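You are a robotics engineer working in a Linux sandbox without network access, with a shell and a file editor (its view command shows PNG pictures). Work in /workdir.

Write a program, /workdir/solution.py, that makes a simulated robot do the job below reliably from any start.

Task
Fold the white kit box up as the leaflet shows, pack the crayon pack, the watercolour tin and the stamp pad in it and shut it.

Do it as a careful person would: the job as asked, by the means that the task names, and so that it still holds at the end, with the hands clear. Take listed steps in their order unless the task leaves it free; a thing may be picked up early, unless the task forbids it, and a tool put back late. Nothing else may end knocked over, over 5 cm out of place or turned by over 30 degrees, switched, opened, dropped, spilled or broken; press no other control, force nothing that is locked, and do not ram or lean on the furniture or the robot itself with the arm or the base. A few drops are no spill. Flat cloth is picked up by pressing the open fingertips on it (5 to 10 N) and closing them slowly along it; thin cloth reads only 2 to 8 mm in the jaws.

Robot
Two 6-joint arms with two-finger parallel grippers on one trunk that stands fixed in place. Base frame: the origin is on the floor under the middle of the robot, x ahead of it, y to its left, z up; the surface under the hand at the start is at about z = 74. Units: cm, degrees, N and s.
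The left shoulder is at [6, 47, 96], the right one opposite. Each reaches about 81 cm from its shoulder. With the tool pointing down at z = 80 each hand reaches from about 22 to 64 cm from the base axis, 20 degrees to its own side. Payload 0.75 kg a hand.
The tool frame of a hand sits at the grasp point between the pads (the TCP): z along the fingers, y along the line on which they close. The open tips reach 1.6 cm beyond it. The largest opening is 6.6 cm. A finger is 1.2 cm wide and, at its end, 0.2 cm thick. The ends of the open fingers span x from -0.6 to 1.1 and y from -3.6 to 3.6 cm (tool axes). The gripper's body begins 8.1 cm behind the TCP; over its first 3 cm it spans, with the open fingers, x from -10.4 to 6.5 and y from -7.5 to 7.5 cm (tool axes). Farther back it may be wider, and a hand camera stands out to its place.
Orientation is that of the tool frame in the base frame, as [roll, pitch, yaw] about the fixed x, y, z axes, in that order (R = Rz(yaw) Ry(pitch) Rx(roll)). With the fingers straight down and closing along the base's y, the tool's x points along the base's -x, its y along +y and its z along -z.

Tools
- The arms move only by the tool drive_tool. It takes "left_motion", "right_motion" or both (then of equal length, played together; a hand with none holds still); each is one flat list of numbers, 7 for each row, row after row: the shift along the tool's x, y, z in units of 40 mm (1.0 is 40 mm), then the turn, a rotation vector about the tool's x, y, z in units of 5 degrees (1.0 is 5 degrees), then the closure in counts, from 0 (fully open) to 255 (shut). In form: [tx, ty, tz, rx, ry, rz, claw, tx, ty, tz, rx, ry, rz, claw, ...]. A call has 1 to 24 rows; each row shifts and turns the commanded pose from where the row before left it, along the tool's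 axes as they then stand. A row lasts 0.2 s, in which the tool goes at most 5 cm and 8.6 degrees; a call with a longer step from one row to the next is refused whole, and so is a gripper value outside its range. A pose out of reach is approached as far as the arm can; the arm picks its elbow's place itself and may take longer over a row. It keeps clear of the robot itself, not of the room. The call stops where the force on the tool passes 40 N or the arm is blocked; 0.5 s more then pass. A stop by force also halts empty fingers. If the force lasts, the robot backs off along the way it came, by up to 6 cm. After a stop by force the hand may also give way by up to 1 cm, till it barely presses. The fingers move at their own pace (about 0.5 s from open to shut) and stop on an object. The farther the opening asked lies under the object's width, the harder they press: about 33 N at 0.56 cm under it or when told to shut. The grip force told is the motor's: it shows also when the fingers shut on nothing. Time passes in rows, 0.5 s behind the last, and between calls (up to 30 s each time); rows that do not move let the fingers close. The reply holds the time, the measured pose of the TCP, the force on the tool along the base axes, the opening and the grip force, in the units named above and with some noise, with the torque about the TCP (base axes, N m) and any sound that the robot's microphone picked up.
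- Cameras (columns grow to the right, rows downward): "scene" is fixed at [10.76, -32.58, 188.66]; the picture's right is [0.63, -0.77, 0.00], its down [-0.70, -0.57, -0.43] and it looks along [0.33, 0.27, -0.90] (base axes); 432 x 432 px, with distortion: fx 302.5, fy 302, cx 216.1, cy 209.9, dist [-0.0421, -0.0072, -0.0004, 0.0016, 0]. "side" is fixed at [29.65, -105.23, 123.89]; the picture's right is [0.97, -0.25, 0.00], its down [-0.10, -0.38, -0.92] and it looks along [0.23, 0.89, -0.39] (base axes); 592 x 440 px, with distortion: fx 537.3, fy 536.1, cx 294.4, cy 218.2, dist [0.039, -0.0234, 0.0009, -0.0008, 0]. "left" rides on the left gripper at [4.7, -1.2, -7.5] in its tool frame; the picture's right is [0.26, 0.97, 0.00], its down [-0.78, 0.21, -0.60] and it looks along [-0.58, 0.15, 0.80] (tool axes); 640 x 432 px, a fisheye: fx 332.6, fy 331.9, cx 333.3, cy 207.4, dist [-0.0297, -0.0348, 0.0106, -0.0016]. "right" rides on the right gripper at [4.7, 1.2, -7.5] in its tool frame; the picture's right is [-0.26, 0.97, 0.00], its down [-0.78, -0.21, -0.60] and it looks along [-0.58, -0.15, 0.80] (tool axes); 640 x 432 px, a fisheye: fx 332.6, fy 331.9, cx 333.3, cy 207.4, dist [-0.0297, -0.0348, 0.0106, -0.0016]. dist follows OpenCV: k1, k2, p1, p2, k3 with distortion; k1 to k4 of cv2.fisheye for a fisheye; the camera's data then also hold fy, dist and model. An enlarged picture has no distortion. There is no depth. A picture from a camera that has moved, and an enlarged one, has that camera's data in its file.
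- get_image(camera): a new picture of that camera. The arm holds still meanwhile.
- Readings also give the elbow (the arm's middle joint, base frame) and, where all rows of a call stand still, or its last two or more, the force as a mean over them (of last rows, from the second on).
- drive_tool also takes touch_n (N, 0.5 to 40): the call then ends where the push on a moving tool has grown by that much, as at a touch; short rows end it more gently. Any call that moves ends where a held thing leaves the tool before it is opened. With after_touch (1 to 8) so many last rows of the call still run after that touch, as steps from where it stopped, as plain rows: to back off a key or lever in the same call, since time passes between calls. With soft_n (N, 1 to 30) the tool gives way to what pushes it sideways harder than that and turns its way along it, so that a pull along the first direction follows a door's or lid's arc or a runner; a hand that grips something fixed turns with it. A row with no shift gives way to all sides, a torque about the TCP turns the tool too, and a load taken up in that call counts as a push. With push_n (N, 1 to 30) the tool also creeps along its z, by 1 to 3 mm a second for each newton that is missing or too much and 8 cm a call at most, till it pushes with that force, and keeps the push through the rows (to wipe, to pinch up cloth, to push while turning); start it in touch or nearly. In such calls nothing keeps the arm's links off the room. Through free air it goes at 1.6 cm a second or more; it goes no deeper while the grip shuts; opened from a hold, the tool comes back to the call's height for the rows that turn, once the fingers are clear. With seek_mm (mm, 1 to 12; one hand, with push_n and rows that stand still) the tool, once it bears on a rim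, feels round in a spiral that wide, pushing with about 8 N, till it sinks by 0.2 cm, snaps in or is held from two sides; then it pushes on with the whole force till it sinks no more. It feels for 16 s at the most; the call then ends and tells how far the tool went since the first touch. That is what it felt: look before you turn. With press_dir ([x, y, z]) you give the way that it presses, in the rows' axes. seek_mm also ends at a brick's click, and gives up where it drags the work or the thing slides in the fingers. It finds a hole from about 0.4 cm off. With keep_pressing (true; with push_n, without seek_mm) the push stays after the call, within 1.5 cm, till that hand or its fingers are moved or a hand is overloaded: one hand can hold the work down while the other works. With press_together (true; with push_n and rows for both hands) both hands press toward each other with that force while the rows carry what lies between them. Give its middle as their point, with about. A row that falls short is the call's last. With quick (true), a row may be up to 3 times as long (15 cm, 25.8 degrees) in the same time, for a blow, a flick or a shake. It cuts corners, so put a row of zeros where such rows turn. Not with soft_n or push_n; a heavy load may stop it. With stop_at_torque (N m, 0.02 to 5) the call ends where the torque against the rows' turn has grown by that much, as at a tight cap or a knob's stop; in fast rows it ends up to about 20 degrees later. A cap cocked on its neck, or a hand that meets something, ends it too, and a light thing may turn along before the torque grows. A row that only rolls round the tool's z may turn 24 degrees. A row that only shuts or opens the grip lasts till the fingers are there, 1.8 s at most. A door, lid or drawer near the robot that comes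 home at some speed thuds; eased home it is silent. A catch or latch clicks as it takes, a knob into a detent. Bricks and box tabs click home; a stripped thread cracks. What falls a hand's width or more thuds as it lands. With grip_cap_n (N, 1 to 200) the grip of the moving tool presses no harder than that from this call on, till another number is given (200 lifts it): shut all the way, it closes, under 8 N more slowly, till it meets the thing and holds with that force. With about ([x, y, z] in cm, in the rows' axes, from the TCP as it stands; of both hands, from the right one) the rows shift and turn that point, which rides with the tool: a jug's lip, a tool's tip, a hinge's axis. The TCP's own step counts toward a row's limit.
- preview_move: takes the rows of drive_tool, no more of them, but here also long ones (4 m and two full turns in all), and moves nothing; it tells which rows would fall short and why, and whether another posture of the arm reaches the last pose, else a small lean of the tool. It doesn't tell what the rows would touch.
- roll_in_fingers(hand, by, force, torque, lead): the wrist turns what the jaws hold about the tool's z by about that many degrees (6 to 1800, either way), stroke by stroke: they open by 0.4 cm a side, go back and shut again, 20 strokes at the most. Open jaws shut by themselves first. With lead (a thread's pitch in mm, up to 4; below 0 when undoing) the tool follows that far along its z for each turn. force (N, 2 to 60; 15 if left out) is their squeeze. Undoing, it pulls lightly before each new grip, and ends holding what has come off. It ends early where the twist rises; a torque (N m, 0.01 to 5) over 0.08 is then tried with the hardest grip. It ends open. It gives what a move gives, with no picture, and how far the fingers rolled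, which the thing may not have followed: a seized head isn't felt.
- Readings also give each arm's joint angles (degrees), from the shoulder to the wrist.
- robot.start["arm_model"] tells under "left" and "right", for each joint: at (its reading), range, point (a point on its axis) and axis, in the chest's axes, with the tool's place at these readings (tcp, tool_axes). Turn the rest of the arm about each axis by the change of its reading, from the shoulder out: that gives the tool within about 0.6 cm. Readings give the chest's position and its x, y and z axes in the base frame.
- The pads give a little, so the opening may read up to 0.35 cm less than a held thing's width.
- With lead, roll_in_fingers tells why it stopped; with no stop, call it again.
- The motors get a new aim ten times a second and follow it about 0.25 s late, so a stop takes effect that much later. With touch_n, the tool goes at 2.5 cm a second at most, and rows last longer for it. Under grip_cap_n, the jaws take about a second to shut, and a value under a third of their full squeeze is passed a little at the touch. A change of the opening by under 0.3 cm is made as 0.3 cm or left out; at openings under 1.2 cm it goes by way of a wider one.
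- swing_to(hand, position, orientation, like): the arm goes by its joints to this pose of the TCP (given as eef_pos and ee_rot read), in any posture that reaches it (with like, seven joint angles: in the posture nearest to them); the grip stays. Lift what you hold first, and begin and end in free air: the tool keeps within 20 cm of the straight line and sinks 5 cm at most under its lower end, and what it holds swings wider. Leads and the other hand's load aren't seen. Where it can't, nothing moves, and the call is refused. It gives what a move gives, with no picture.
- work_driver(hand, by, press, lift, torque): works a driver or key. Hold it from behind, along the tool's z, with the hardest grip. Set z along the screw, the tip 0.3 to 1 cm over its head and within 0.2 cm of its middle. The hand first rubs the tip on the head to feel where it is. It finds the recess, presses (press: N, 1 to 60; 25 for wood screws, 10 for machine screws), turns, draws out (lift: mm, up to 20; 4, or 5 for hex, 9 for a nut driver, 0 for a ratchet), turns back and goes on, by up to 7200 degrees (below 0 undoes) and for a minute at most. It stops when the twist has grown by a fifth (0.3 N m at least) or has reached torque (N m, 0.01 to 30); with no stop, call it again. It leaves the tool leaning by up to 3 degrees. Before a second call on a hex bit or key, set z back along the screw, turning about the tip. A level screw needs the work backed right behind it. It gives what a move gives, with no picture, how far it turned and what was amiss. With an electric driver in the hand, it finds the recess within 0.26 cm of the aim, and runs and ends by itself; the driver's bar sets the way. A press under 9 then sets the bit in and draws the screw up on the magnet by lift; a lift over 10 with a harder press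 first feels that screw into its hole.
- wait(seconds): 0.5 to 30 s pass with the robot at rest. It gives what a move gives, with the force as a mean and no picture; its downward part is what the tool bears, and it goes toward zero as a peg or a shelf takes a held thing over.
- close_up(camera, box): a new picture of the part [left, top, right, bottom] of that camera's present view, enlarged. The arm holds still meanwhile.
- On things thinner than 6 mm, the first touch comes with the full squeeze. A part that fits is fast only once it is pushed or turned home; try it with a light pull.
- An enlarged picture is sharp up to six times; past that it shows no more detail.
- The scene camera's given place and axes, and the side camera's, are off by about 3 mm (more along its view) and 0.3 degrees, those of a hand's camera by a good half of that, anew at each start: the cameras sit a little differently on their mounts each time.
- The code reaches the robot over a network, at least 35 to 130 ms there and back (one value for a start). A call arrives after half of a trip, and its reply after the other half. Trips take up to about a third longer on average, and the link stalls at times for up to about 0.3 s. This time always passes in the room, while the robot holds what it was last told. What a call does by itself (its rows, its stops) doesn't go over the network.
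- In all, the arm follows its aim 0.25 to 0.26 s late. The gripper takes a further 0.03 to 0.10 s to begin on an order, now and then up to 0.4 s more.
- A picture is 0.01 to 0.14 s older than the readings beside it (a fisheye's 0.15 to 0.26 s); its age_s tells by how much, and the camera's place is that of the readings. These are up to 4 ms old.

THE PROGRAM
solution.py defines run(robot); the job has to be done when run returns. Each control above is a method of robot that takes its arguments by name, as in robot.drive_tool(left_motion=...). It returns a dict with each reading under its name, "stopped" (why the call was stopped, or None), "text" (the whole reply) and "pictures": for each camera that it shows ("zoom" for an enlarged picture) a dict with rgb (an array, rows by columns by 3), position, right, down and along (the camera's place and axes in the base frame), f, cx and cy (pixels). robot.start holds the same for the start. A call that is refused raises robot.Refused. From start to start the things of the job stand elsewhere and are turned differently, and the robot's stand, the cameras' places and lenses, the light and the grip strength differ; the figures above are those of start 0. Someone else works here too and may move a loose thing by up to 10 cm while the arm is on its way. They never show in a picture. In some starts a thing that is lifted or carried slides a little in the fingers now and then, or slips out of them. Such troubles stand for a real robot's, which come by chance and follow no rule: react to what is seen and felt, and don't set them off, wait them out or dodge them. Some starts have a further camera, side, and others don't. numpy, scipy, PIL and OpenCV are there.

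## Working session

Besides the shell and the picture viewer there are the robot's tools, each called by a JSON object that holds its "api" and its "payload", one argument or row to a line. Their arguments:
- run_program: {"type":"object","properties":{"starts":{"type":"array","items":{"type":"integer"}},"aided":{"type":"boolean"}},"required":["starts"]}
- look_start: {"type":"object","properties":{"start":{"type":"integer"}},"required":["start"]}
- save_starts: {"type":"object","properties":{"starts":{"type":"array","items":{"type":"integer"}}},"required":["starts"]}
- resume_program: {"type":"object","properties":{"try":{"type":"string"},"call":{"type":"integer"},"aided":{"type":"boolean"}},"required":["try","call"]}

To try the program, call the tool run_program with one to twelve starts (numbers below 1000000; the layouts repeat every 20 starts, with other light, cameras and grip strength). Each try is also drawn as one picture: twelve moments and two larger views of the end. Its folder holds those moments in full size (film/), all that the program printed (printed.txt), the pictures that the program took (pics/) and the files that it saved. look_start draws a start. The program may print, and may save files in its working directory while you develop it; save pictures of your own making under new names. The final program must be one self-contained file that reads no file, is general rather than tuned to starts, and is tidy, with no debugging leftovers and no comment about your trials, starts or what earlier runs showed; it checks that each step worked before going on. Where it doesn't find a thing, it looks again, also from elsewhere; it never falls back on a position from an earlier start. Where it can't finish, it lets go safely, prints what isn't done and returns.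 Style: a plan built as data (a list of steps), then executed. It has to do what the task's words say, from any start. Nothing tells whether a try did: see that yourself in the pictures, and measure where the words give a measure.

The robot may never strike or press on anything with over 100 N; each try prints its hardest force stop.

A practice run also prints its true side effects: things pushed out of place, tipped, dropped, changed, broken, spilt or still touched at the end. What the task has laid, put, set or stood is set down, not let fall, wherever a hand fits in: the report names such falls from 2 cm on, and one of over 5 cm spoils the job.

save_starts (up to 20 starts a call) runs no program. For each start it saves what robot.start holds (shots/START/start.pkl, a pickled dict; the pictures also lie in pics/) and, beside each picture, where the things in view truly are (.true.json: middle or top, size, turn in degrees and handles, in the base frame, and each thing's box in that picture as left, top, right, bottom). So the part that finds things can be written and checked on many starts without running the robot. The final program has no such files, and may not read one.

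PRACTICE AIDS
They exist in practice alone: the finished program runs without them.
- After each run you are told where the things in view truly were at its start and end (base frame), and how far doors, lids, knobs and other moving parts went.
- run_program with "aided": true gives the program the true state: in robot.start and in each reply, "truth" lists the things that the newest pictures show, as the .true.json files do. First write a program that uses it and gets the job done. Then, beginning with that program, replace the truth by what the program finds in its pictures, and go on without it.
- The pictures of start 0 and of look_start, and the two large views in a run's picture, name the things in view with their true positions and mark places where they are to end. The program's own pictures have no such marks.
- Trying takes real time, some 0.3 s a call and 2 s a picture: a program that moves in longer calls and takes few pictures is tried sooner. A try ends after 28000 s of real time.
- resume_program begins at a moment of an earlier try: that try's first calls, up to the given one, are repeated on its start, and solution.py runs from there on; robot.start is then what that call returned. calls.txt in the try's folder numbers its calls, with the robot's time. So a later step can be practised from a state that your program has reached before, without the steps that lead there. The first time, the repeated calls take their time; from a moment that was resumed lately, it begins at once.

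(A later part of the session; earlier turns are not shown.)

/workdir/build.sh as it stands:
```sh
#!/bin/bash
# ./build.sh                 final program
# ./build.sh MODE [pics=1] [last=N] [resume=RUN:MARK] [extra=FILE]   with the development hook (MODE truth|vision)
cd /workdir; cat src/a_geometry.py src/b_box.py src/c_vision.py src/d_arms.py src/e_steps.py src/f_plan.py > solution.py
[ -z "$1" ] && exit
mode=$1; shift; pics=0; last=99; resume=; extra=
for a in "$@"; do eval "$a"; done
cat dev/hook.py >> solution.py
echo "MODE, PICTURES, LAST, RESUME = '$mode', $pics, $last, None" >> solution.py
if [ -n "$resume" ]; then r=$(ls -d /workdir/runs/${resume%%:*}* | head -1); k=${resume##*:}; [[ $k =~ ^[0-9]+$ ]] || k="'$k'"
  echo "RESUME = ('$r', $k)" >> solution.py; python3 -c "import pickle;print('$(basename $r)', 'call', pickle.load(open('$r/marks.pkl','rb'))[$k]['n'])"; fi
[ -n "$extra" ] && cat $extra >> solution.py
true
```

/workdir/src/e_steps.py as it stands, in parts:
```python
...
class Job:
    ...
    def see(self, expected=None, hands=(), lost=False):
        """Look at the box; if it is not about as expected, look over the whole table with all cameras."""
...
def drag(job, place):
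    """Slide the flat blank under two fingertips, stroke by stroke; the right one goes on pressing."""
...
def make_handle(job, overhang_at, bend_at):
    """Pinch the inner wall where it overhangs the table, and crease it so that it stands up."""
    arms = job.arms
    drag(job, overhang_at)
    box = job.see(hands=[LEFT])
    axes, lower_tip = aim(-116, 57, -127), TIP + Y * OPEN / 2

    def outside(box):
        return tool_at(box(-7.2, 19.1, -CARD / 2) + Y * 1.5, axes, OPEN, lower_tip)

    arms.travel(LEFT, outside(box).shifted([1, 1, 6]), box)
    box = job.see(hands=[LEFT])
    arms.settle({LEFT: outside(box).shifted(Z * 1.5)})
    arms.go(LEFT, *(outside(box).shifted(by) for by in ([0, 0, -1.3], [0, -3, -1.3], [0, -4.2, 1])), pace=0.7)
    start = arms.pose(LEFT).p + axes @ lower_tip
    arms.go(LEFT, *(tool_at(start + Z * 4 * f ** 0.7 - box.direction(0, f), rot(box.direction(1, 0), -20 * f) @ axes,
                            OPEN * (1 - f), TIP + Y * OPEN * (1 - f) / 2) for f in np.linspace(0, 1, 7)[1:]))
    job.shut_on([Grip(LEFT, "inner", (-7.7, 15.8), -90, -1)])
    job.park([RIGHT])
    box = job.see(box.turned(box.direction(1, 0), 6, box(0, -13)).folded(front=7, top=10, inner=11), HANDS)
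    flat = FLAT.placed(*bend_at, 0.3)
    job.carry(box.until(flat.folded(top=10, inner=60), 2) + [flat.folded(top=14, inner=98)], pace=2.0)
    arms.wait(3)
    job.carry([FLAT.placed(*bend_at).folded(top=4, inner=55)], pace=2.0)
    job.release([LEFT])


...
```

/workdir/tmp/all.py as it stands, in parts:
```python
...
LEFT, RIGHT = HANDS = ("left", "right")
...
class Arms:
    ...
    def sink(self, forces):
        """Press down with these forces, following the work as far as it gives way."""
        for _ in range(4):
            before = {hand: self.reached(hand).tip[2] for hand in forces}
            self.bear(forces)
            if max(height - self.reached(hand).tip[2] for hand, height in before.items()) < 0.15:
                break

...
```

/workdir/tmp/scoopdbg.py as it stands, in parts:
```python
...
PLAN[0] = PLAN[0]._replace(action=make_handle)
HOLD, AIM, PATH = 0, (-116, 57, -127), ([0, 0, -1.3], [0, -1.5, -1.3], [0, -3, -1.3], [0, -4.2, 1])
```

{"api": "run_program", "payload": {
  "starts": [33,3],
  "aided": true
}}

```text
start 33: the program ran to its end; ended at 249 s after 310 calls; force stops 0; side effects: none; picture: runs/097_start33/film.png
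truly, at the start (base frame, cm): white kit box middle [39.9, -0.3, 74.1], turned -152.0 degrees; crayon pack middle [37.3, 30.4, 75.4], turned -79.0 degrees; white kit box inside top [40.0, -0.5, 74.3], turned -152.0 degrees; watercolour tin middle [46.4, 31.6, 75.4], turned -84.0 degrees; stamp pad middle [55.5, 32.9, 75.5], turned -78.0 degrees; white kit box right side middle [29.2, -5.9, 74.1], turned to 0.0 degrees (shut 90.0, open 0.0); goods board middle [46.4, 31.6, 74.3], turned -82.0 degrees; white kit box right front ear middle [24.2, 3.6, 74.1], turned to -0.0 degrees (shut 90.0, open 0.0); white kit box inner wall middle [32.1, 14.5, 74.1], turned to -0.0 degrees (shut 90.0, open 0.0); white kit box right back ear middle [34.3, -15.4, 74.1], turned to 0.0 degrees (shut 90.0, open 0.0); white kit box front wall middle [34.8, 9.3, 74.1], turned to -0.0 degrees (shut 90.0, open 0.0); white kit box wall top middle [33.4, 11.9, 74.1], turned to -0.0 degrees (shut 90.0, open 0.0); white kit box back wall middle [45.0, -9.9, 74.1], turned to -0.0 degrees (shut 90.0, open 0.0); white kit box left front ear middle [45.5, 14.8, 74.1], turned to -0.0 degrees (shut 90.0, open 0.0); white kit box right lid wing middle [40.2, -24.4, 74.1], turned to 0.0 degrees (shut 90.0, open 0.0); white kit box left side middle [50.6, 5.3, 74.1], turned to 0.0 degrees (shut 90.0, open 0.0)
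truly, at the end (base frame, cm): white kit box middle [37.4, -7.1, 74.2], turned -152.0 degrees; crayon pack middle [37.3, 30.4, 75.4], turned -79.0 degrees; white kit box inside top [37.5, -7.3, 74.3], turned -152.0 degrees; watercolour tin middle [46.4, 31.6, 75.4], turned -84.0 degrees; stamp pad middle [55.5, 32.9, 75.5], turned -78.0 degrees; goods board middle [46.4, 31.6, 74.3], turned -82.0 degrees; white kit box right lid wing middle [37.7, -31.3, 74.2], turned to 0.0 degrees (shut 90.0, open 0.0); white kit box right back ear middle [31.7, -22.3, 74.2], turned to 1.2 degrees (shut 90.0, open 0.0); white kit box inner wall middle [29.6, 7.7, 74.2], turned to 0.3 degrees (shut 90.0, open 0.0); white kit box wall top middle [30.9, 5.1, 74.2], turned to 0.5 degrees (shut 90.0, open 0.0); white kit box left front ear middle [43.0, 8.0, 74.2], turned to 0.1 degrees (shut 90.0, open 0.0); white kit box lid middle [47.2, -25.8, 74.1], turned to 0.0 degrees (shut 90.0, open 0.0); white kit box front wall middle [32.3, 2.4, 74.2], turned to -0.0 degrees (shut 90.0, open 0.0); white kit box right side middle [26.7, -12.8, 74.2], turned to -0.0 degrees (shut 90.0, open 0.0); white kit box lid flap middle [51.8, -34.5, 74.2], turned to 0.1 degrees (shut 90.0, open 0.0); white kit box back wall middle [42.4, -16.7, 74.2], turned to -0.0 degrees (shut 90.0, open 0.0)
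truly, parts that move: white kit box right side turns from 90 (shut) to 0 (open) degrees: 0 at the start, 0 to 0 on the way, -0 at the end; white kit box right front ear turns from 90 (shut) to 0 (open) degrees: -0 at the start, -0 to 0.1 on the way, 0.1 at the end; white kit box inner wall turns from 90 (shut) to 0 (open) degrees: -0 at the start, -0 to 0.3 on the way, 0.3 at the end; white kit box right back ear turns from 90 (shut) to 0 (open) degrees: 0 at the start, 0 to 2.2 on the way, 1.2 at the end; white kit box front wall turns from 90 (shut) to 0 (open) degrees: -0 at the start, -0 to 2 on the way, -0 at the end; white kit box wall top turns from 90 (shut) to 0 (open) degrees: -0 at the start, -0.2 to 0.6 on the way, 0.5 at the end; white kit box back wall turns from 90 (shut) to 0 (open) degrees: -0 at the start, -0.1 to 2.2 on the way, -0 at the end; white kit box left front ear turns from 90 (shut) to 0 (open) degrees: -0 at the start, -0 to 0.1 on the way, 0.1 at the end

start 3: the program ran to its end; ended at 230 s after 299 calls; force stops 0; side effects: none; picture: runs/097_start3/film.png
truly, at the start (base frame, cm): white kit box middle [42.9, -4.2, 74.1], turned -157.0 degrees; crayon pack middle [36.9, 34.0, 75.4], turned -85.0 degrees; white kit box inside top [43.0, -4.3, 74.3], turned -157.0 degrees; watercolour tin middle [46.1, 34.2, 75.4], turned -90.0 degrees; stamp pad middle [55.3, 34.5, 75.5], turned -84.0 degrees; white kit box right front ear middle [27.7, 1.0, 74.1], turned to -0.0 degrees (shut 90.0, open 0.0); white kit box right side middle [31.8, -8.9, 74.1], turned to 0.0 degrees (shut 90.0, open 0.0); white kit box front wall middle [38.7, 5.8, 74.1], turned to -0.0 degrees (shut 90.0, open 0.0); white kit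 box wall top middle [37.6, 8.5, 74.1], turned to -0.0 degrees (shut 90.0, open 0.0); white kit box inner wall middle [36.4, 11.2, 74.1], turned to -0.0 degrees (shut 90.0, open 0.0); white kit box right back ear middle [36.0, -18.8, 74.1], turned to 0.0 degrees (shut 90.0, open 0.0); goods board middle [46.1, 34.2, 74.3], turned -88.0 degrees; white kit box back wall middle [47.1, -14.2, 74.1], turned to -0.0 degrees (shut 90.0, open 0.0); white kit box left front ear middle [49.9, 10.4, 74.1], turned to -0.0 degrees (shut 90.0, open 0.0); white kit box left side middle [54.1, 0.5, 74.1], turned to 0.0 degrees (shut 90.0, open 0.0); white kit box right lid wing middle [41.1, -28.2, 74.1], turned to 0.0 degrees (shut 90.0, open 0.0)
truly, at the end (base frame, cm): white kit box middle [37.8, -7.0, 74.2], turned -152.0 degrees; crayon pack middle [36.9, 34.0, 75.4], turned -85.0 degrees; white kit box inside top [37.9, -7.2, 74.3], turned -152.0 degrees; watercolour tin middle [46.1, 34.2, 75.4], turned -90.0 degrees; stamp pad middle [55.3, 34.5, 75.5], turned -84.0 degrees; goods board middle [46.1, 34.2, 74.3], turned -88.0 degrees; white kit box right lid wing middle [38.3, -31.1, 74.2], turned to 0.1 degrees (shut 90.0, open 0.0); white kit box right back ear middle [32.3, -22.2, 74.2], turned to 1.2 degrees (shut 90.0, open 0.0); white kit box inner wall middle [29.8, 7.7, 74.2], turned to 0.2 degrees (shut 90.0, open 0.0); white kit box wall top middle [31.2, 5.1, 74.2], turned to 0.3 degrees (shut 90.0, open 0.0); white kit box left front ear middle [43.3, 8.2, 74.2], turned to 0.1 degrees (shut 90.0, open 0.0); white kit box lid middle [47.9, -25.6, 74.1], turned to 0.0 degrees (shut 90.0, open 0.0); white kit box front wall middle [32.6, 2.5, 74.2], turned to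 0.1 degrees (shut 90.0, open 0.0); white kit box right side middle [27.2, -12.8, 74.2], turned to -0.0 degrees (shut 90.0, open 0.0); white kit box lid flap middle [52.5, -34.2, 74.2], turned to 0.2 degrees (shut 90.0, open 0.0); white kit box back wall middle [42.9, -16.5, 74.2], turned to -0.1 degrees (shut 90.0, open 0.0)
truly, parts that move: white kit box right front ear turns from 90 (shut) to 0 (open) degrees: -0 at the start, -0.1 to -0 on the way, 0 at the end; white kit box right side turns from 90 (shut) to 0 (open) degrees: 0 at the start, 0 to 0 on the way, -0 at the end; white kit box front wall turns from 90 (shut) to 0 (open) degrees: -0 at the start, -0.1 to 3.3 on the way, 0.1 at the end; white kit box wall top turns from 90 (shut) to 0 (open) degrees: -0 at the start, -0.2 to 1.5 on the way, 0.3 at the end; white kit box inner wall turns from 90 (shut) to 0 (open) degrees: -0 at the start, -0 to 1.2 on the way, 0.2 at the end; white kit box right back ear turns from 90 (shut) to 0 (open) degrees: 0 at the start, 0 to 3.1 on the way, 1.2 at the end; white kit box back wall turns from 90 (shut) to 0 (open) degrees: -0 at the start, -0.1 to 3.4 on the way, -0.1 at the end; white kit box left front ear turns from 90 (shut) to 0 (open) degrees: -0 at the start, -0.1 to 0.1 on the way, 0.1 at the end
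```

```bash
cd /workdir && for s in 33 3; do grep "make_handle\|TXT\|^crease\|END\|~" runs/097_start$s/out.txt | cut -c1-230; echo; done
```

```text
[47] 41s make_handle: [36.8 -4.4 74.2] th 26 up [0. 0.]  | R [ -0.1 -27.8   0.4] e[-0.   0.1  0. ] F[ 9 -1  0] w0.0 ## off [-0.9  0.2 -0. ] 0d 
[51] 44s make_handle: [36.8 -4.4 74.2] th 26 up [0. 0.]  | R [ -0.1 -27.7   0.3] e[-0.1  0.1 -0. ] F[ 7 -1 -1] w0.0
  ~54 above [36.7 -4.4 74.2] th 26 0 -0 0 low [21.1 11.3 75.6] in box [-6.5 20.4  1.4] e [ 0.  -0.1  0. ] FL [-3.  5.  3.] FR [ 6.  2. -1.] R [ 47.9 -29.2  74.5]
  ~57 [0, 0, -1.3] [36.7 -4.4 74.2] th 26 0 -0 0 low [21.1 11.2 72.7] in box [-6.6 20.3 -1.4] e [ 0.  -0.1 -0. ] FL [-2.  4.  4.] FR [ 6.  2. -1.] R [ 47.8 -29.2  74.5]
  ~60 [0, -1.5, -1.3] [36.7 -4.4 74.2] th 26 0 -0 0 low [21.1  9.9 72.6] in box [-7.2 19.1 -1.6] e [ 0.   0.  -0.2] FL [-3.  6.  4.] FR [ 4.  2. -1.] R [ 47.8 -29.2  74.5]
  ~63 [0, -3, -1.3] [36.8 -5.5 74.2] th 27 0 -0 0 low [20.9  8.5 72.6] in box [-7.9 17.9 -1.6] e [-0.2  0.1 -0.2] FL [-4.  7.  3.] FR [ 4.  0. -2.] R [ 47.8 -29.3  74.5]
  ~66 [0, -4.2, 1] [37.  -6.5 75. ] th 28 2 0 0 low [21.   7.2 75.2] in box [-8.4 16.7  1. ] e [-0.1  0.   0.1] FL [-1.  2. -6.] FR [ 4.  1. -0.] R [ 47.8 -29.3  74.5]
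  ~70 f0.3 [37.4 -7.3 74.2] th 28 0 0 0 low [21.4  6.8 77.1] in box [-8.3 16.2  3. ] e [ 0.2 -0.1  0.2] FL [ 4. -5. -4.] FR [ 2.  1. -2.] R [ 47.8 -29.3  74.5]
  ~74 f0.7 [37.4 -7.3 74.2] th 28 0 0 0 low [21.5  6.5 78.4] in box [-8.3 15.9  4.3] e [ 0.1 -0.   0.4] FL [ 4. -5. -6.] FR [ 2.  0. -0.] R [ 47.7 -29.3  74.5]
  ~78 f1.0 [37.4 -7.3 74.2] th 28 0 0 0 low [21.7  6.1 79.5] in box [-8.2 15.5  5.3] e [ 0.2 -0.1  0.5] FL [ 3. -4. -2.] FR [ 1.  1. -0.] R [ 47.7 -29.3  74.5]
crease the inner wall as a handle: the left hand does not hold the inner panel
[119] 98s make_handle: [36.8 -4.3 74.2] th 25 up [0. 0.]  | R [ -0.4 -27.8   0.4] e[-0.1 -0.2 -0. ] F[ 9 -2 -1] w0.0
[123] 101s make_handle: [36.8 -4.3 74.2] th 25 up [-0.  0.]  | R [ -0.4 -27.8   0.4] e[-0.2 -0.2 -0. ] F[ 6 -1 -2] w0.0 ## off [-0.9  0.2 -0. ] 0d 
  ~126 above [36.8 -4.3 74.2] th 25 0 -0 0 low [21.4 11.6 75.6] in box [-6.5 20.3  1.4] e [ 0.1 -0.1  0. ] FL [-3.  5.  2.] FR [ 5.  2. -2.] R [ 47.4 -29.3  74.5]
  ~129 [0, 0, -1.3] [36.8 -4.3 74.2] th 25 0 -0 0 low [21.2 11.5 72.7] in box [-6.6 20.4 -1.4] e [-0.  -0.1  0. ] FL [-4.  4.  4.] FR [ 5.  1. -2.] R [ 47.4 -29.3  74.5]
  ~132 [0, -1.5, -1.3] [36.8 -4.4 74.2] th 25 0 -0 0 low [21.3 10.1 72.6] in box [-7.2 19.1 -1.6] e [-0.  -0.  -0.1] FL [-2.  6.  3.] FR [ 5.  2. -3.] R [ 47.4 -29.3  74.5]
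  ~135 [0, -3, -1.3] [37.1 -5.5 74.2] th 26 0 -0 0 low [21.3  8.7 72.6] in box [-7.8 17.7 -1.6] e [-0.   0.  -0.1] FL [-4.  6.  4.] FR [ 4.  1. -2.] R [ 47.3 -29.3  74.5]
  ~138 [0, -4.2, 1] [37.3 -6.6 75. ] th 28 1 0 0 low [21.2  7.3 75.3] in box [-8.4 16.6  1.1] e [-0.1 -0.1  0.2] FL [ 2. -3. -5.] FR [ 4.  2. -2.] R [ 47.3 -29.3  74.5]
  ~142 f0.3 [37.5 -7.  74.2] th 28 0 0 0 low [21.5  7.1 77.2] in box [-8.2 16.2  3. ] e [ 0.2 -0.1  0.3] FL [ 4. -6. -5.] FR [ 3.  0. -2.] R [ 47.3 -29.3  74.5]
  ~146 f0.7 [37.5 -7.  74.2] th 28 0 0 0 low [21.7  6.8 78.4] in box [-8.2 15.9  4.2] e [ 0.2 -0.1  0.4] FL [ 3. -6. -4.] FR [ 4.  0. -1.] R [ 47.3 -29.3  74.5]
  ~150 f1.0 [37.5 -7.  74.2] th 28 0 0 0 low [21.9  6.4 79.5] in box [-8.2 15.4  5.4] e [ 0.2 -0.1  0.5] FL [ 1. -3. -1.] FR [ 3.  1. -1.] R [ 47.3 -29.3  74.5]
crease the inner wall as a handle: the left hand does not hold the inner panel
[192] 156s make_handle: [36.8 -4.3 74.2] th 25 up [0. 0.]  | R [ -0.2 -27.9   0.3] e[-0.1 -0.3 -0. ] F[ 8 -2 -1] w0.0 ## off [-0.9  0.3 -0. ] 0d 
[196] 160s make_handle: [36.8 -4.2 74.2] th 25 up [-0.  0.]  | R [ -0.3 -27.9   0.4] e[-0.1 -0.2  0. ] F[ 5 -1 -1] w0.0 ## off [-0.9  0.3 -0. ] 0d 
  ~199 above [36.8 -4.2 74.2] th 25 0 -0 0 low [21.3 11.6 75.5] in box [-6.5 20.3  1.3] e [ 0.1 -0.1 -0. ] FL [-2.  4.  4.] FR [ 4.  1. -1.] R [ 47.5 -29.2  74.5]
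  ~202 [0, 0, -1.3] [36.7 -4.2 74.2] th 25 0 -0 0 low [21.4 11.6 72.6] in box [-6.5 20.3 -1.5] e [ 0.1 -0.1 -0.1] FL [-2.  3.  5.] FR [ 4.  0. -1.] R [ 47.5 -29.2  74.5]
  ~205 [0, -1.5, -1.3] [36.7 -4.2 74.2] th 25 0 -0 0 low [21.3 10.3 72.6] in box [-7.1 19.1 -1.5] e [ 0.1 -0.  -0.1] FL [-3.  5.  3.] FR [ 4.  2. -1.] R [ 47.5 -29.2  74.5]
  ~208 [0, -3, -1.3] [37.1 -5.4 74.2] th 26 0 -0 0 low [21.3  8.8 72.6] in box [-7.8 17.7 -1.5] e [ 0.   0.  -0.1] FL [-4.  6.  2.] FR [ 3.  1. -2.] R [ 47.5 -29.2  74.5]
  ~211 [0, -4.2, 1] [37.2 -6.4 75. ] th 27 2 0 0 low [21.3  7.5 75.1] in box [-8.4 16.6  1. ] e [-0.  -0.1  0.1] FL [-2.  2. -5.] FR [ 3.  1. -2.] R [ 47.5 -29.2  74.5]
  ~215 f0.3 [37.7 -7.6 74.2] th 28 0 0 0 low [21.6  7.2 77.1] in box [-8.2 16.1  2.9] e [ 0.2 -0.1  0.2] FL [ 4. -5. -4.] FR [ 2.  0. -2.] R [ 47.4 -29.2  74.5]
  ~219 f0.7 [37.7 -7.6 74.2] th 28 0 0 0 low [21.7  6.9 78.3] in box [-8.2 15.8  4.2] e [ 0.2 -0.1  0.3] FL [ 4. -5. -5.] FR [ 2.  0. -1.] R [ 47.4 -29.2  74.5]
  ~223 f1.0 [37.7 -7.6 74.2] th 28 0 0 0 low [21.9  6.6 79.4] in box [-8.2 15.5  5.3] e [ 0.3 -0.1  0.4] FL [ 1. -3. -1.] FR [ 2.  0. -1.] R [ 47.4 -29.2  74.5]
crease the inner wall as a handle: the left hand does not hold the inner panel
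[264] 212s make_handle: [36.9 -4.4 74.2] th 25 up [0. 0.]  | R [ -0.3 -27.8   0.4] e[ 0.  -0.3  0. ] F[ 9 -3 -1] w0.0 ## off [-0.9  0.3 -0. ] 0d 
[268] 216s make_handle: [36.8 -4.3 74.2] th 25 up [0. 0.]  | R [ -0.3 -27.8   0.4] e[-0.  -0.2  0. ] F[ 8 -2 -1] w0.0 ## off [-0.9  0.3 -0. ] 0d 
  ~271 above [36.8 -4.3 74.2] th 25 0 -0 0 low [21.4 11.7 75.6] in box [-6.4 20.4  1.5] e [0.1 0.  0.1] FL [-2.  5.  3.] FR [ 6.  2. -0.] R [ 47.5 -29.2  74.5]
  ~274 [0, 0, -1.3] [36.8 -4.3 74.2] th 25 0 -0 0 low [21.3 11.6 72.8] in box [-6.5 20.3 -1.4] e [ 0.1 -0.1  0. ] FL [-2.  4.  3.] FR [ 5.  1. -0.] R [ 47.5 -29.2  74.5]
  ~277 [0, -1.5, -1.3] [36.8 -4.3 74.2] th 25 0 -0 0 low [21.3 10.3 72.6] in box [-7.1 19.2 -1.5] e [ 0.1  0.1 -0.1] FL [-3.  5.  4.] FR [ 6.  2. -0.] R [ 47.4 -29.2  74.5]
  ~280 [0, -3, -1.3] [36.9 -5.4 74.2] th 26 0 -0 0 low [21.2  8.9 72.6] in box [-7.8 17.9 -1.6] e [-0.1  0.2 -0.2] FL [-4.  7.  3.] FR [ 5.  1. -1.] R [ 47.4 -29.3  74.5]
  ~283 [0, -4.2, 1] [37.1 -6.5 75.1] th 27 2 0 0 low [21.2  7.5 75.2] in box [-8.4 16.7  1.1] e [-0.1 -0.   0.2] FL [-0.  1. -6.] FR [ 4. -0.  1.] R [ 47.4 -29.2  74.5]
  ~287 f0.3 [37.4 -7.1 74.2] th 28 -0 0 0 low [21.5  7.2 77.2] in box [-8.2 16.3  3. ] e [ 0.1 -0.   0.3] FL [ 2. -6. -5.] FR [ 4.  0. -1.] R [ 47.4 -29.2  74.5]
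  ~291 f0.7 [37.4 -7.1 74.2] th 28 -0 0 0 low [21.7  6.8 78.4] in box [-8.3 15.9  4.2] e [ 0.1 -0.1  0.3] FL [ 3. -6. -5.] FR [ 2.  0. -1.] R [ 47.3 -29.2  74.5]
  ~295 f1.0 [37.4 -7.1 74.2] th 28 -0 0 0 low [21.9  6.5 79.6] in box [-8.2 15.5  5.4] e [ 0.2 -0.1  0.5] FL [ 1. -2.  0.] FR [ 2.  1. -2.] R [ 47.3 -29.1  74.6]
crease the inner wall as a handle: the left hand does not hold the inner panel
END [36.5 -6.7 74.1] th 28 up [-0.  0.]  real 466

[35] 31s make_handle: [36.6 -3.6 74.2] th 25 up [0. 0.]  | R [ -2.4 -27.2   0.1] e[-0.1  0.   0. ] F[ 9 -1 -2] w0.0
[39] 34s make_handle: [36.6 -3.6 74.2] th 25 up [-0.  0.]  | R [ -2.5 -27.2   0.1] e[-0.2  0.   0. ] F[ 8 -2 -2] w0.0
  ~42 above [36.6 -3.6 74.2] th 25 0 -0 0 low [21.3 11.7 75.5] in box [-6.5 20.4  1.4] e [ 0. -0.  0.] FL [1. 2. 2.] FR [ 5.  1. -2.] R [ 45.4 -29.5  74.2]
  ~45 [0, 0, -1.3] [36.6 -3.6 74.2] th 25 0 -0 0 low [21.3 11.7 72.6] in box [-6.5 20.5 -1.5] e [-0.   0.  -0.1] FL [-4.  6.  5.] FR [ 5.  1. -2.] R [ 45.4 -29.5  74.2]
  ~48 [0, -1.5, -1.3] [36.6 -3.6 74.2] th 25 0 -0 0 low [21.3 10.2 72.6] in box [-7.1 19.1 -1.5] e [ 0.   0.1 -0.1] FL [-5.  7.  4.] FR [ 4.  1. -3.] R [ 45.3 -29.5  74.2]
  ~51 [0, -3, -1.3] [36.9 -4.8 74.2] th 27 0 -0 0 low [21.3  8.7 72.6] in box [-7.8 17.8 -1.6] e [ 0.   0.1 -0.2] FL [-5.  6.  3.] FR [ 5.  1. -2.] R [ 45.3 -29.5  74.2]
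  ~54 [0, -4.2, 1] [37.1 -5.8 75. ] th 28 1 0 0 low [21.3  7.5 75.2] in box [-8.4 16.6  1. ] e [-0.  -0.   0.1] FL [-0.  1. -4.] FR [ 4.  0. -1.] R [ 45.3 -29.5  74.2]
  ~58 f0.3 [37.5 -6.6 75.3] th 28 2 1 0 low [21.6  7.  77.1] in box [-8.3 16.1  3. ] e [ 0.1 -0.2  0.2] FL [ 4. -7. -5.] FR [ 3.  1. -1.] R [ 45.3 -29.5  74.2]
  ~62 f0.7 [37.6 -6.9 74.2] th 28 -0 0 0 low [21.7  6.7 78.4] in box [-8.3 15.8  4.2] e [ 0.1 -0.2  0.3] FL [ 4. -6. -6.] FR [ 3.  0. -2.] R [ 45.3 -29.5  74.2]
  ~66 f1.0 [37.6 -6.9 74.2] th 28 -0 0 0 low [21.9  6.4 79.5] in box [-8.3 15.4  5.4] e [ 0.2 -0.2  0.5] FL [ 1. -4. -1.] FR [ 1.  0. -2.] R [ 45.3 -29.5  74.2]
crease the inner wall as a handle: the left hand does not hold the inner panel
[108] 87s make_handle: [36.6 -3.7 74.2] th 25 up [0. 0.]  | R [ -0.6 -27.2  -0. ] e[ 0.1 -0.3  0.1] F[ 8 -3  1] w0.0
[112] 90s make_handle: [36.6 -3.6 74.2] th 25 up [-0.  0.]  | R [ -0.6 -27.2   0.1] e[ 0.  -0.2  0.1] F[ 7 -3  0] w0.0
  ~115 above [36.6 -3.6 74.2] th 25 0 -0 0 low [21.3 11.7 75.4] in box [-6.5 20.5  1.3] e [-0.   0.1 -0.1] FL [-0.  2.  3.] FR [ 7.  1. -1.] R [ 47.  -28.8  74.1]
  ~118 [0, 0, -1.3] [36.6 -3.6 74.2] th 25 0 -0 0 low [21.3 11.7 72.7] in box [-6.6 20.4 -1.5] e [-0.  -0.  -0.1] FL [-3.  5.  4.] FR [ 6.  2. -0.] R [ 47.  -28.8  74.1]
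  ~121 [0, -1.5, -1.3] [36.5 -3.6 74.2] th 25 0 -0 0 low [21.3 10.2 72.5] in box [-7.1 19.1 -1.6] e [ 0.   0.  -0.2] FL [-4.  8.  3.] FR [6. 1. 0.] R [ 47.  -28.8  74.1]
  ~124 [0, -3, -1.3] [36.7 -4.7 74.2] th 26 0 -0 0 low [21.2  8.8 72.5] in box [-7.8 17.9 -1.7] e [-0.   0.1 -0.3] FL [-5.  9.  4.] FR [ 5.  0. -0.] R [ 46.9 -28.8  74.1]
  ~127 [0, -4.2, 1] [36.8 -5.6 75.1] th 27 2 0 0 low [21.1  7.6 75.1] in box [-8.4 16.8  0.9] e [-0.1  0.1 -0. ] FL [-3.  4. -5.] FR [ 4.  0. -0.] R [ 46.9 -28.8  74.1]
  ~131 f0.3 [37.1 -6.4 75.4] th 28 3 1 1 low [21.6  7.  77.2] in box [-8.3 16.1  3. ] e [ 0.2 -0.2  0.3] FL [ 4. -6. -5.] FR [ 4.  0. -0.] R [ 46.9 -28.8  74.1]
  ~135 f0.7 [37.2 -6.7 75.7] th 28 3 1 1 low [21.7  6.7 78.2] in box [-8.3 15.8  4.1] e [ 0.1 -0.2  0.2] FL [ 3. -8. -5.] FR [ 2.  1. -1.] R [ 46.9 -28.8  74.1]
  [137] TXT stopped in row 1 (left hand): the held thing left the tool; the commanded pose is now the measured one
  ~140 f1.0 [37.5 -7.4 74.2] th 28 0 0 0 low [22.   6.4 79.6] in box [-8.2 15.3  5.4] e [ 0.3 -0.2  0.5] FL [ 2. -4. -5.] FR [ 5.  2. -5.] R [ 46.8 -28.8  74.2]
crease the inner wall as a handle: the left hand does not hold the inner panel
[181] 142s make_handle: [36.7 -3.7 74.2] th 25 up [0. 0.]  | R [ -0.6 -27.   -0. ] e[-0.2 -0.2 -0.1] F[ 7 -2 -1] w0.0
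[185] 146s make_handle: [36.7 -3.7 74.2] th 25 up [0. 0.]  | R [ -0.7 -26.9  -0. ] e[-0.2 -0.1 -0.1] F[ 6 -1 -2] w0.0
  ~188 above [36.7 -3.7 74.2] th 25 0 -0 0 low [21.3 11.7 75.4] in box [-6.5 20.5  1.2] e [ 0.   0.  -0.2] FL [-2.  5.  4.] FR [ 5.  1. -2.] R [ 46.8 -28.6  74.1]
  ~191 [0, 0, -1.3] [36.7 -3.7 74.2] th 25 0 -0 0 low [21.3 11.7 72.6] in box [-6.5 20.4 -1.5] e [ 0.  -0.  -0.1] FL [-4.  5.  5.] FR [ 4.  1. -3.] R [ 46.8 -28.6  74.1]
  ~194 [0, -1.5, -1.3] [36.7 -3.7 74.2] th 25 0 -0 0 low [21.4 10.2 72.6] in box [-7.2 19.1 -1.5] e [ 0.  -0.  -0.1] FL [-4.  5.  4.] FR [ 4.  0. -3.] R [ 46.8 -28.6  74.1]
  ~197 [0, -3, -1.3] [37.  -4.7 74.2] th 27 0 -0 0 low [21.3  8.8 72.5] in box [-7.8 17.8 -1.6] e [ 0.   0.1 -0.2] FL [-4.  6.  4.] FR [ 4.  1. -3.] R [ 46.8 -28.6  74.1]
  ~200 [0, -4.2, 1] [37.3 -6.  74.8] th 28 1 0 0 low [21.3  7.4 75.1] in box [-8.4 16.6  1. ] e [ 0.  -0.1  0.1] FL [-1.  3. -6.] FR [ 4.  1. -2.] R [ 46.8 -28.5  74.1]
  ~204 f0.3 [37.8 -6.9 74.2] th 29 0 0 0 low [21.6  7.  77.1] in box [-8.3 16.1  3. ] e [ 0.1 -0.2  0.3] FL [ 5. -6. -5.] FR [ 3.  2. -2.] R [ 46.8 -28.6  74.2]
  ~208 f0.7 [37.8 -6.9 74.2] th 29 0 0 0 low [21.8  6.7 78.4] in box [-8.3 15.7  4.3] e [ 0.2 -0.2  0.4] FL [ 5. -6. -4.] FR [ 2.  1. -2.] R [ 46.7 -28.5  74.2]
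  ~212 f1.0 [37.8 -6.9 74.2] th 29 0 0 0 low [22.   6.4 79.6] in box [-8.2 15.3  5.4] e [ 0.3 -0.2  0.6] FL [ 2. -4.  1.] FR [ 2.  1. -1.] R [ 46.7 -28.5  74.2]
crease the inner wall as a handle: the left hand does not hold the inner panel
[253] 197s make_handle: [36.7 -3.7 74.2] th 25 up [0. 0.]  | R [ -0.8 -27.2   0. ] e[-0.1 -0.1 -0.1] F[ 7 -2  0] w0.0
[257] 200s make_handle: [36.7 -3.7 74.2] th 25 up [0. 0.]  | R [ -0.9 -27.1   0. ] e[-0.1 -0.  -0.1] F[ 6 -2 -2] w0.0
  ~260 above [36.7 -3.7 74.2] th 25 0 -0 0 low [21.2 11.8 75.5] in box [-6.6 20.5  1.4] e [-0.1  0.1  0. ] FL [-3.  6.  3.] FR [ 6.  2. -2.] R [ 46.8 -28.8  74.1]
  ~263 [0, 0, -1.3] [36.7 -3.7 74.2] th 25 0 -0 0 low [21.2 11.6 72.7] in box [-6.6 20.4 -1.5] e [-0.1 -0.1 -0. ] FL [-4.  6.  4.] FR [ 4.  0. -1.] R [ 46.8 -28.8  74.1]
  ~266 [0, -1.5, -1.3] [36.7 -3.7 74.2] th 25 0 -0 0 low [21.3 10.2 72.6] in box [-7.2 19.1 -1.6] e [ 0.   0.  -0.1] FL [-3.  6.  4.] FR [ 4.  1. -2.] R [ 46.8 -28.8  74.1]
  ~269 [0, -3, -1.3] [37.  -4.8 74.2] th 27 0 -0 0 low [21.3  8.8 72.5] in box [-7.8 17.8 -1.6] e [ 0.   0.1 -0.2] FL [-4.  7.  3.] FR [ 4.  1. -2.] R [ 46.7 -28.8  74.1]
  ~272 [0, -4.2, 1] [37.3 -6.  74.9] th 28 1 0 0 low [21.3  7.5 75.1] in box [-8.4 16.6  1. ] e [ 0.  -0.   0.1] FL [-1.  2. -6.] FR [ 3.  1. -2.] R [ 46.7 -28.8  74.1]
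  ~276 f0.3 [37.8 -7.  74.2] th 28 0 0 0 low [21.5  7.  77.1] in box [-8.3 16.1  3. ] e [ 0.1 -0.2  0.3] FL [ 4. -7. -5.] FR [ 3.  1. -1.] R [ 46.7 -28.8  74.2]
  ~280 f0.7 [37.8 -7.  74.2] th 28 0 0 0 low [21.7  6.7 78.3] in box [-8.3 15.7  4.2] e [ 0.1 -0.2  0.3] FL [ 4. -6. -5.] FR [ 3.  0. -2.] R [ 46.7 -28.8  74.2]
  ~284 f1.0 [37.8 -7.  74.2] th 28 0 0 0 low [21.8  6.3 79.6] in box [-8.4 15.3  5.4] e [ 0.1 -0.3  0.5] FL [ 2. -3. -1.] FR [ 3.  1. -1.] R [ 46.7 -28.8  74.2]
crease the inner wall as a handle: the left hand does not hold the inner panel
END [37.1 -7.2 74.1] th 28 up [-0.  0.]  real 430
```

```bash
cd /workdir && sed -i 's/^HOLD, AIM, PATH = 0,/TRIES = 1\nHOLD, AIM, PATH = 15,/' tmp/scoopdbg.py && ./build.sh vision pics=1 last=1 extra=tmp/scoopdbg.py
```

```text
(no output)
```

{"api": "run_program", "payload": {
  "starts": [33,3],
  "aided": true
}}

```text
start 33: the program ran to its end; ended at 65 s after 84 calls; force stops 0; side effects: kit box inner is still touched; kit box lid is still touched; picture: runs/098_start33/film.png
truly, at the start (base frame, cm): white kit box middle [39.9, -0.3, 74.1], turned -152.0 degrees; crayon pack middle [37.3, 30.4, 75.4], turned -79.0 degrees; white kit box inside top [40.0, -0.5, 74.3], turned -152.0 degrees; watercolour tin middle [46.4, 31.6, 75.4], turned -84.0 degrees; stamp pad middle [55.5, 32.9, 75.5], turned -78.0 degrees; white kit box right side middle [29.2, -5.9, 74.1], turned to 0.0 degrees (shut 90.0, open 0.0); goods board middle [46.4, 31.6, 74.3], turned -82.0 degrees; white kit box right front ear middle [24.2, 3.6, 74.1], turned to -0.0 degrees (shut 90.0, open 0.0); white kit box inner wall middle [32.1, 14.5, 74.1], turned to -0.0 degrees (shut 90.0, open 0.0);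 white kit box right back ear middle [34.3, -15.4, 74.1], turned to 0.0 degrees (shut 90.0, open 0.0); white kit box front wall middle [34.8, 9.3, 74.1], turned to -0.0 degrees (shut 90.0, open 0.0); white kit box wall top middle [33.4, 11.9, 74.1], turned to -0.0 degrees (shut 90.0, open 0.0); white kit box back wall middle [45.0, -9.9, 74.1], turned to -0.0 degrees (shut 90.0, open 0.0); white kit box left front ear middle [45.5, 14.8, 74.1], turned to -0.0 degrees (shut 90.0, open 0.0); white kit box right lid wing middle [40.2, -24.4, 74.1], turned to 0.0 degrees (shut 90.0, open 0.0); white kit box left side middle [50.6, 5.3, 74.1], turned to 0.0 degrees (shut 90.0, open 0.0)
truly, at the end (base frame, cm): white kit box middle [36.1, -4.9, 76.2], turned -153.0 degrees; crayon pack middle [37.3, 30.4, 75.4], turned -79.0 degrees; white kit box inside top [36.1, -5.1, 76.4], turned -153.0 degrees; watercolour tin middle [46.4, 31.6, 75.4], turned -84.0 degrees; stamp pad middle [55.5, 32.9, 75.5], turned -78.0 degrees; white kit box lid flap middle [50.1, -32.4, 74.2], turned to 1.5 degrees (shut 90.0, open 0.0); white kit box inner wall middle [28.9, 9.0, 81.3], turned to 13.5 degrees (shut 90.0, open 0.0); white kit box lid middle [45.6, -23.6, 74.3], turned to 4.8 degrees (shut 90.0, open 0.0); white kit box wall top middle [29.9, 7.0, 79.4], turned to 11.4 degrees (shut 90.0, open 0.0); white kit box right front ear middle [20.5, -1.0, 78.0], turned to -0.0 degrees (shut 90.0, open 0.0); white kit box front wall middle [31.2, 4.5, 78.4], turned to 7.9 degrees (shut 90.0, open 0.0); white kit box right lid wing middle [36.0, -28.9, 74.3], turned to 0.0 degrees (shut 90.0, open 0.0); white kit box left lid wing middle [55.6, -18.9, 74.3], turned to 0.0 degrees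 (shut 90.0, open 0.0); white kit box back wall middle [40.9, -14.4, 74.6], turned to 3.9 degrees (shut 90.0, open 0.0); white kit box right side middle [25.3, -10.4, 76.2], turned to 0.0 degrees (shut 90.0, open 0.0); white kit box left front ear middle [41.9, 10.0, 78.0], turned to 0.2 degrees (shut 90.0, open 0.0)
truly, parts that move: white kit box right side turns from 90 (shut) to 0 (open) degrees: 0 at the start, 0 to 0 on the way, 0 at the end; white kit box right front ear turns from 90 (shut) to 0 (open) degrees: -0 at the start, -0 to -0 on the way, -0 at the end; white kit box inner wall turns from 90 (shut) to 0 (open) degrees: -0 at the start, -0 to 13.9 on the way, 13.5 at the end; white kit box right back ear turns from 90 (shut) to 0 (open) degrees: 0 at the start, 0 to 0 on the way, 0 at the end; white kit box front wall turns from 90 (shut) to 0 (open) degrees: -0 at the start, -0 to 7.9 on the way, 7.9 at the end; white kit box wall top turns from 90 (shut) to 0 (open) degrees: -0 at the start, -0.2 to 12.3 on the way, 11.4 at the end; white kit box back wall turns from 90 (shut) to 0 (open) degrees: -0 at the start, -0.1 to 4.3 on the way, 3.9 at the end; white kit box left front ear turns from 90 (shut) to 0 (open) degrees: -0 at the start, -0 to 0.2 on the way, 0.2 at the end

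start 3: the program ran to its end; ended at 51 s after 70 calls; force stops 0; side effects: kit box inner is still touched; kit box lid is still touched; picture: runs/098_start3/film.png
truly, at the start (base frame, cm): white kit box middle [42.9, -4.2, 74.1], turned -157.0 degrees; crayon pack middle [36.9, 34.0, 75.4], turned -85.0 degrees; white kit box inside top [43.0, -4.3, 74.3], turned -157.0 degrees; watercolour tin middle [46.1, 34.2, 75.4], turned -90.0 degrees; stamp pad middle [55.3, 34.5, 75.5], turned -84.0 degrees; white kit box right front ear middle [27.7, 1.0, 74.1], turned to -0.0 degrees (shut 90.0, open 0.0); white kit box right side middle [31.8, -8.9, 74.1], turned to 0.0 degrees (shut 90.0, open 0.0); white kit box front wall middle [38.7, 5.8, 74.1], turned to -0.0 degrees (shut 90.0, open 0.0); white kit box wall top middle [37.6, 8.5, 74.1], turned to -0.0 degrees (shut 90.0, open 0.0); white kit box inner wall middle [36.4, 11.2, 74.1], turned to -0.0 degrees (shut 90.0, open 0.0); white kit box right back ear middle [36.0, -18.8, 74.1], turned to 0.0 degrees (shut 90.0, open 0.0); goods board middle [46.1, 34.2, 74.3], turned -88.0 degrees; white kit box back wall middle [47.1, -14.2, 74.1], turned to -0.0 degrees (shut 90.0, open 0.0); white kit box left front ear middle [49.9, 10.4, 74.1], turned to -0.0 degrees (shut 90.0, open 0.0); white kit box left side middle [54.1, 0.5, 74.1], turned to 0.0 degrees (shut 90.0, open 0.0); white kit box right lid wing middle [41.1, -28.2, 74.1], turned to 0.0 degrees (shut 90.0, open 0.0)
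truly, at the end (base frame, cm): white kit box middle [36.1, -4.1, 75.9], turned -153.0 degrees; crayon pack middle [36.9, 34.0, 75.4], turned -85.0 degrees; white kit box inside top [36.2, -4.3, 76.0], turned -153.0 degrees; watercolour tin middle [46.1, 34.2, 75.4], turned -90.0 degrees; stamp pad middle [55.3, 34.5, 75.5], turned -84.0 degrees; white kit box lid flap middle [49.9, -31.7, 74.2], turned to 0.1 degrees (shut 90.0, open 0.0); white kit box inner wall middle [29.1, 9.9, 80.7], turned to 13.6 degrees (shut 90.0, open 0.0); white kit box lid middle [45.5, -22.9, 74.2], turned to 5.6 degrees (shut 90.0, open 0.0); white kit box wall top middle [30.1, 7.9, 78.8], turned to 11.4 degrees (shut 90.0, open 0.0); white kit box right front ear middle [20.6, 0.0, 77.5], turned to -0.0 degrees (shut 90.0, open 0.0); white kit box front wall middle [31.4, 5.4, 77.9], turned to 7.4 degrees (shut 90.0, open 0.0); white kit box right lid wing middle [35.9, -28.1, 74.2], turned to 0.1 degrees (shut 90.0, open 0.0); white kit box left lid wing middle [55.5, -18.3, 74.2], turned to 0.0 degrees (shut 90.0, open 0.0); white kit box back wall middle [40.9, -13.7, 74.4], turned to 3.1 degrees (shut 90.0, open 0.0); white kit box right side middle [25.3, -9.5, 75.9], turned to 0.0 degrees (shut 90.0, open 0.0); white kit box right back ear middle [30.1, -19.0, 74.4], turned to 3.2 degrees (shut 90.0, open 0.0)
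truly, parts that move: white kit box right front ear turns from 90 (shut) to 0 (open) degrees: -0 at the start, -0 to -0 on the way, -0 at the end; white kit box right side turns from 90 (shut) to 0 (open) degrees: 0 at the start, 0 to 0 on the way, 0 at the end; white kit box front wall turns from 90 (shut) to 0 (open) degrees: -0 at the start, -0 to 10 on the way, 7.4 at the end; white kit box wall top turns from 90 (shut) to 0 (open) degrees: -0 at the start, -0.2 to 11.5 on the way, 11.4 at the end; white kit box inner wall turns from 90 (shut) to 0 (open) degrees: -0 at the start, -0 to 13.6 on the way, 13.6 at the end; white kit box right back ear turns from 90 (shut) to 0 (open) degrees: 0 at the start, 0 to 4.3 on the way, 3.2 at the end; white kit box back wall turns from 90 (shut) to 0 (open) degrees: -0 at the start, -0 to 4.2 on the way, 3.1 at the end; white kit box left front ear turns from 90 (shut) to 0 (open) degrees: -0 at the start, -0 to -0 on the way, 0 at the end
```

```bash
cd /workdir && for s in 33 3; do grep "make_handle\|TXT\|^crease\|END\|~" runs/098_start$s/out.txt | cut -c1-230; echo; done
```

```text
[49] 42s make_handle: [36.7 -4.4 74.2] th 26 up [0. 0.]  | R [  0.  -27.8   0.3] e[ 0.1  0.1 -0. ] F[ 5 -1 18] w0.0
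[53] 45s make_handle: [36.7 -4.4 74.2] th 26 up [-0.  0.]  | R [  0.  -27.8   0.3] e[ 0.1  0.1 -0.1] F[ 4 -1 20] w0.0
  ~56 above [36.7 -4.4 74.2] th 26 0 -0 0 low [21.2 11.3 75.5] in box [-6.5 20.3  1.4] e [ 0.1 -0.1  0. ] FL [-2.  5.  3.] FR [ 4.  1. 21.] R [ 48.  -29.2  74.4]
  ~59 [0, 0, -1.3] [36.7 -4.4 74.2] th 26 0 -0 0 low [21.2 11.3 72.7] in box [-6.6 20.3 -1.4] e [ 0.  -0.1 -0. ] FL [-2.  4.  3.] FR [ 5.  0. 21.] R [ 48.  -29.2  74.4]
  ~62 [0, -1.5, -1.3] [36.7 -4.4 74.2] th 26 0 -0 0 low [21.3 10.  72.5] in box [-7.1 19.1 -1.6] e [ 0.1  0.1 -0.2] FL [-4.  7.  4.] FR [ 5.  1. 20.] R [ 48.  -29.2  74.4]
  ~65 [0, -3, -1.3] [36.4 -4.7 74.2] th 27 0 -0 0 low [20.7  9.1 72.1] in box [-8.  18.6 -2. ] e [-0.5  0.7 -0.7] FL [-9. 18.  6.] FR [ 6. -2. 21.] R [ 48.  -29.4  74.4]
  ~68 [0, -4.2, 1] [36.  -5.3 74.1] th 28 0 12 12 low [20.2  8.  74.5] in box [-8.9 17.8  0.3] e [-1.   0.7 -0.6] FL [-7. 12. -3.] FR [ 5. -3. 20.] R [ 48.1 -29.7  74.4]
  ~72 f0.3 [36.  -5.4 76. ] th 28 5 3 3 low [21.5  6.9 77.1] in box [-8.2 16.3  2.9] e [ 0.2 -0.   0.2] FL [ 4. -5. -5.] FR [ 5. -3. 22.] R [ 48.1 -29.7  74.4]
  ~76 f0.7 [36.1 -5.4 76.2] th 28 5 4 3 low [21.6  6.6 78.3] in box [-8.2 16.   4.2] e [0.1 0.  0.4] FL [ 2. -5. -6.] FR [ 5. -4. 21.] R [ 48.1 -29.7  74.4]
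  [77] TXT stopped in row 1 (left hand): the held thing left the tool; the commanded pose is now the measured one
  ~81 f1.0 [36.  -4.9 76.2] th 27 8 12 14 low [22.3  5.8 80.3] in box [-8.  15.   6.1] e [ 0.7 -0.6  1.4] FL [ 4. -6. -2.] FR [ 4.  0. 14.] R [ 47.9 -29.4  74.5]
  ~84 shut [36.  -4.9 76.3] th 27 8 11 14 low [22.3  5.8 80.3] in box [-8.  15.   6.2] e [ 0.7 -0.6  1.4] FL [ 4. -5. -0.] FR [ 4. -0. 15.] R [ 47.9 -29.4  74.5]
           ~~~~~~~~~^^^^^^^^^^^^^^^^^^^
    ~~~~~~~~~~~^^^^^^^^^^^^^^^^^^^^^^
  File "solution.py", line 2247, in make_handle

[36] 32s make_handle: [36.6 -3.6 74.2] th 25 up [0. 0.]  | R [ -2.4 -27.3  -0. ] e[-0.1  0.  -0.1] F[ 5 -1 20] w0.0
[40] 35s make_handle: [36.6 -3.6 74.2] th 25 up [0. 0.]  | R [ -2.4 -27.3  -0. ] e[-0.1  0.  -0.1] F[ 4 -2 22] w0.0
  ~43 above [36.6 -3.6 74.2] th 25 -0 -0 0 low [21.2 11.8 75.5] in box [-6.6 20.5  1.3] e [-0.1  0.1 -0. ] FL [-3.  4.  3.] FR [ 5.  1. 20.] R [ 45.5 -29.7  74.1]
  ~46 [0, 0, -1.3] [36.6 -3.6 74.2] th 25 -0 -0 0 low [21.3 11.6 72.7] in box [-6.5 20.3 -1.5] e [ 0.1 -0.1 -0.1] FL [-3.  6.  4.] FR [ 4.  1. 21.] R [ 45.5 -29.7  74.1]
  ~49 [0, -1.5, -1.3] [36.6 -3.6 74.2] th 25 0 -0 0 low [21.3 10.2 72.6] in box [-7.2 19.1 -1.6] e [ 0.   0.  -0.2] FL [-4.  6.  3.] FR [ 4. -0. 20.] R [ 45.5 -29.7  74.1]
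  ~52 [0, -3, -1.3] [36.3 -3.8 74.2] th 26 0 -0 0 low [20.8  9.4 72. ] in box [-7.9 18.6 -2.2] e [-0.4  0.7 -0.8] FL [-9. 17.  5.] FR [ 3. -2. 21.] R [ 45.6 -29.8  74.1]
  ~55 [0, -4.2, 1] [36.  -4.3 75.2] th 27 6 5 4 low [20.9  7.8 74.9] in box [-8.6 17.1  0.7] e [-0.4  0.3 -0.2] FL [-2.  4. -5.] FR [ 3. -3. 25.] R [ 45.7 -30.1  74.1]
  ~59 f0.3 [36.  -4.4 76.1] th 27 5 3 3 low [21.6  7.1 77.1] in box [-8.3 16.1  3. ] e [ 0.2 -0.1  0.3] FL [ 4. -5. -6.] FR [ 4. -4. 22.] R [ 45.7 -30.1  74.1]
  ~63 f0.7 [36.  -4.4 76.2] th 27 6 4 4 low [21.7  6.6 78.5] in box [-8.3 15.7  4.3] e [ 0.2 -0.3  0.4] FL [ 4. -6. -6.] FR [ 4. -4. 23.] R [ 45.7 -30.1  74.1]
  ~67 f1.0 [36.1 -4.1 75.9] th 27 8 11 14 low [22.2  6.2 79.8] in box [-8.  15.1  5.6] e [ 0.6 -0.6  0.9] FL [  5. -11.  -2.] FR [ 0. -3. 19.] R [ 45.6 -29.9  74.1]
  ~70 shut [36.1 -4.1 75.9] th 27 7 11 14 low [22.2  6.2 79.8] in box [-8.  15.1  5.6] e [ 0.6 -0.5  0.9] FL [ 5. -9. -2.] FR [ 1. -3. 20.] R [ 45.6 -29.9  74.1]
           ~~~~~~~~~^^^^^^^^^^^^^^^^^^^
    ~~~~~~~~~~~^^^^^^^^^^^^^^^^^^^^^^
  File "solution.py", line 2247, in make_handle
```

```bash
cd /workdir && python3 - <<'E'
p='src/e_steps.py'; s=open(p).read()
def rep(a,b):
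    global s
    assert s.count(a)==1,(s.count(a),a)
    s=s.replace(a,b)
rep("""    drag(job, overhang_at)
    box = job.see(hands=[LEFT])
""","""    drag(job, overhang_at)
    arms.sink({RIGHT: 14})
    box = job.see(hands=[LEFT])
""")
rep("([0, 0, -1.3], [0, -3, -1.3], [0, -4.2, 1])","([0, 0, -1.3], [0, -2.8, -1.3], [0, -4.1, 1])")
open(p,'w').write(s)
E
./build.sh vision last=1
```

```text
(no output)
```

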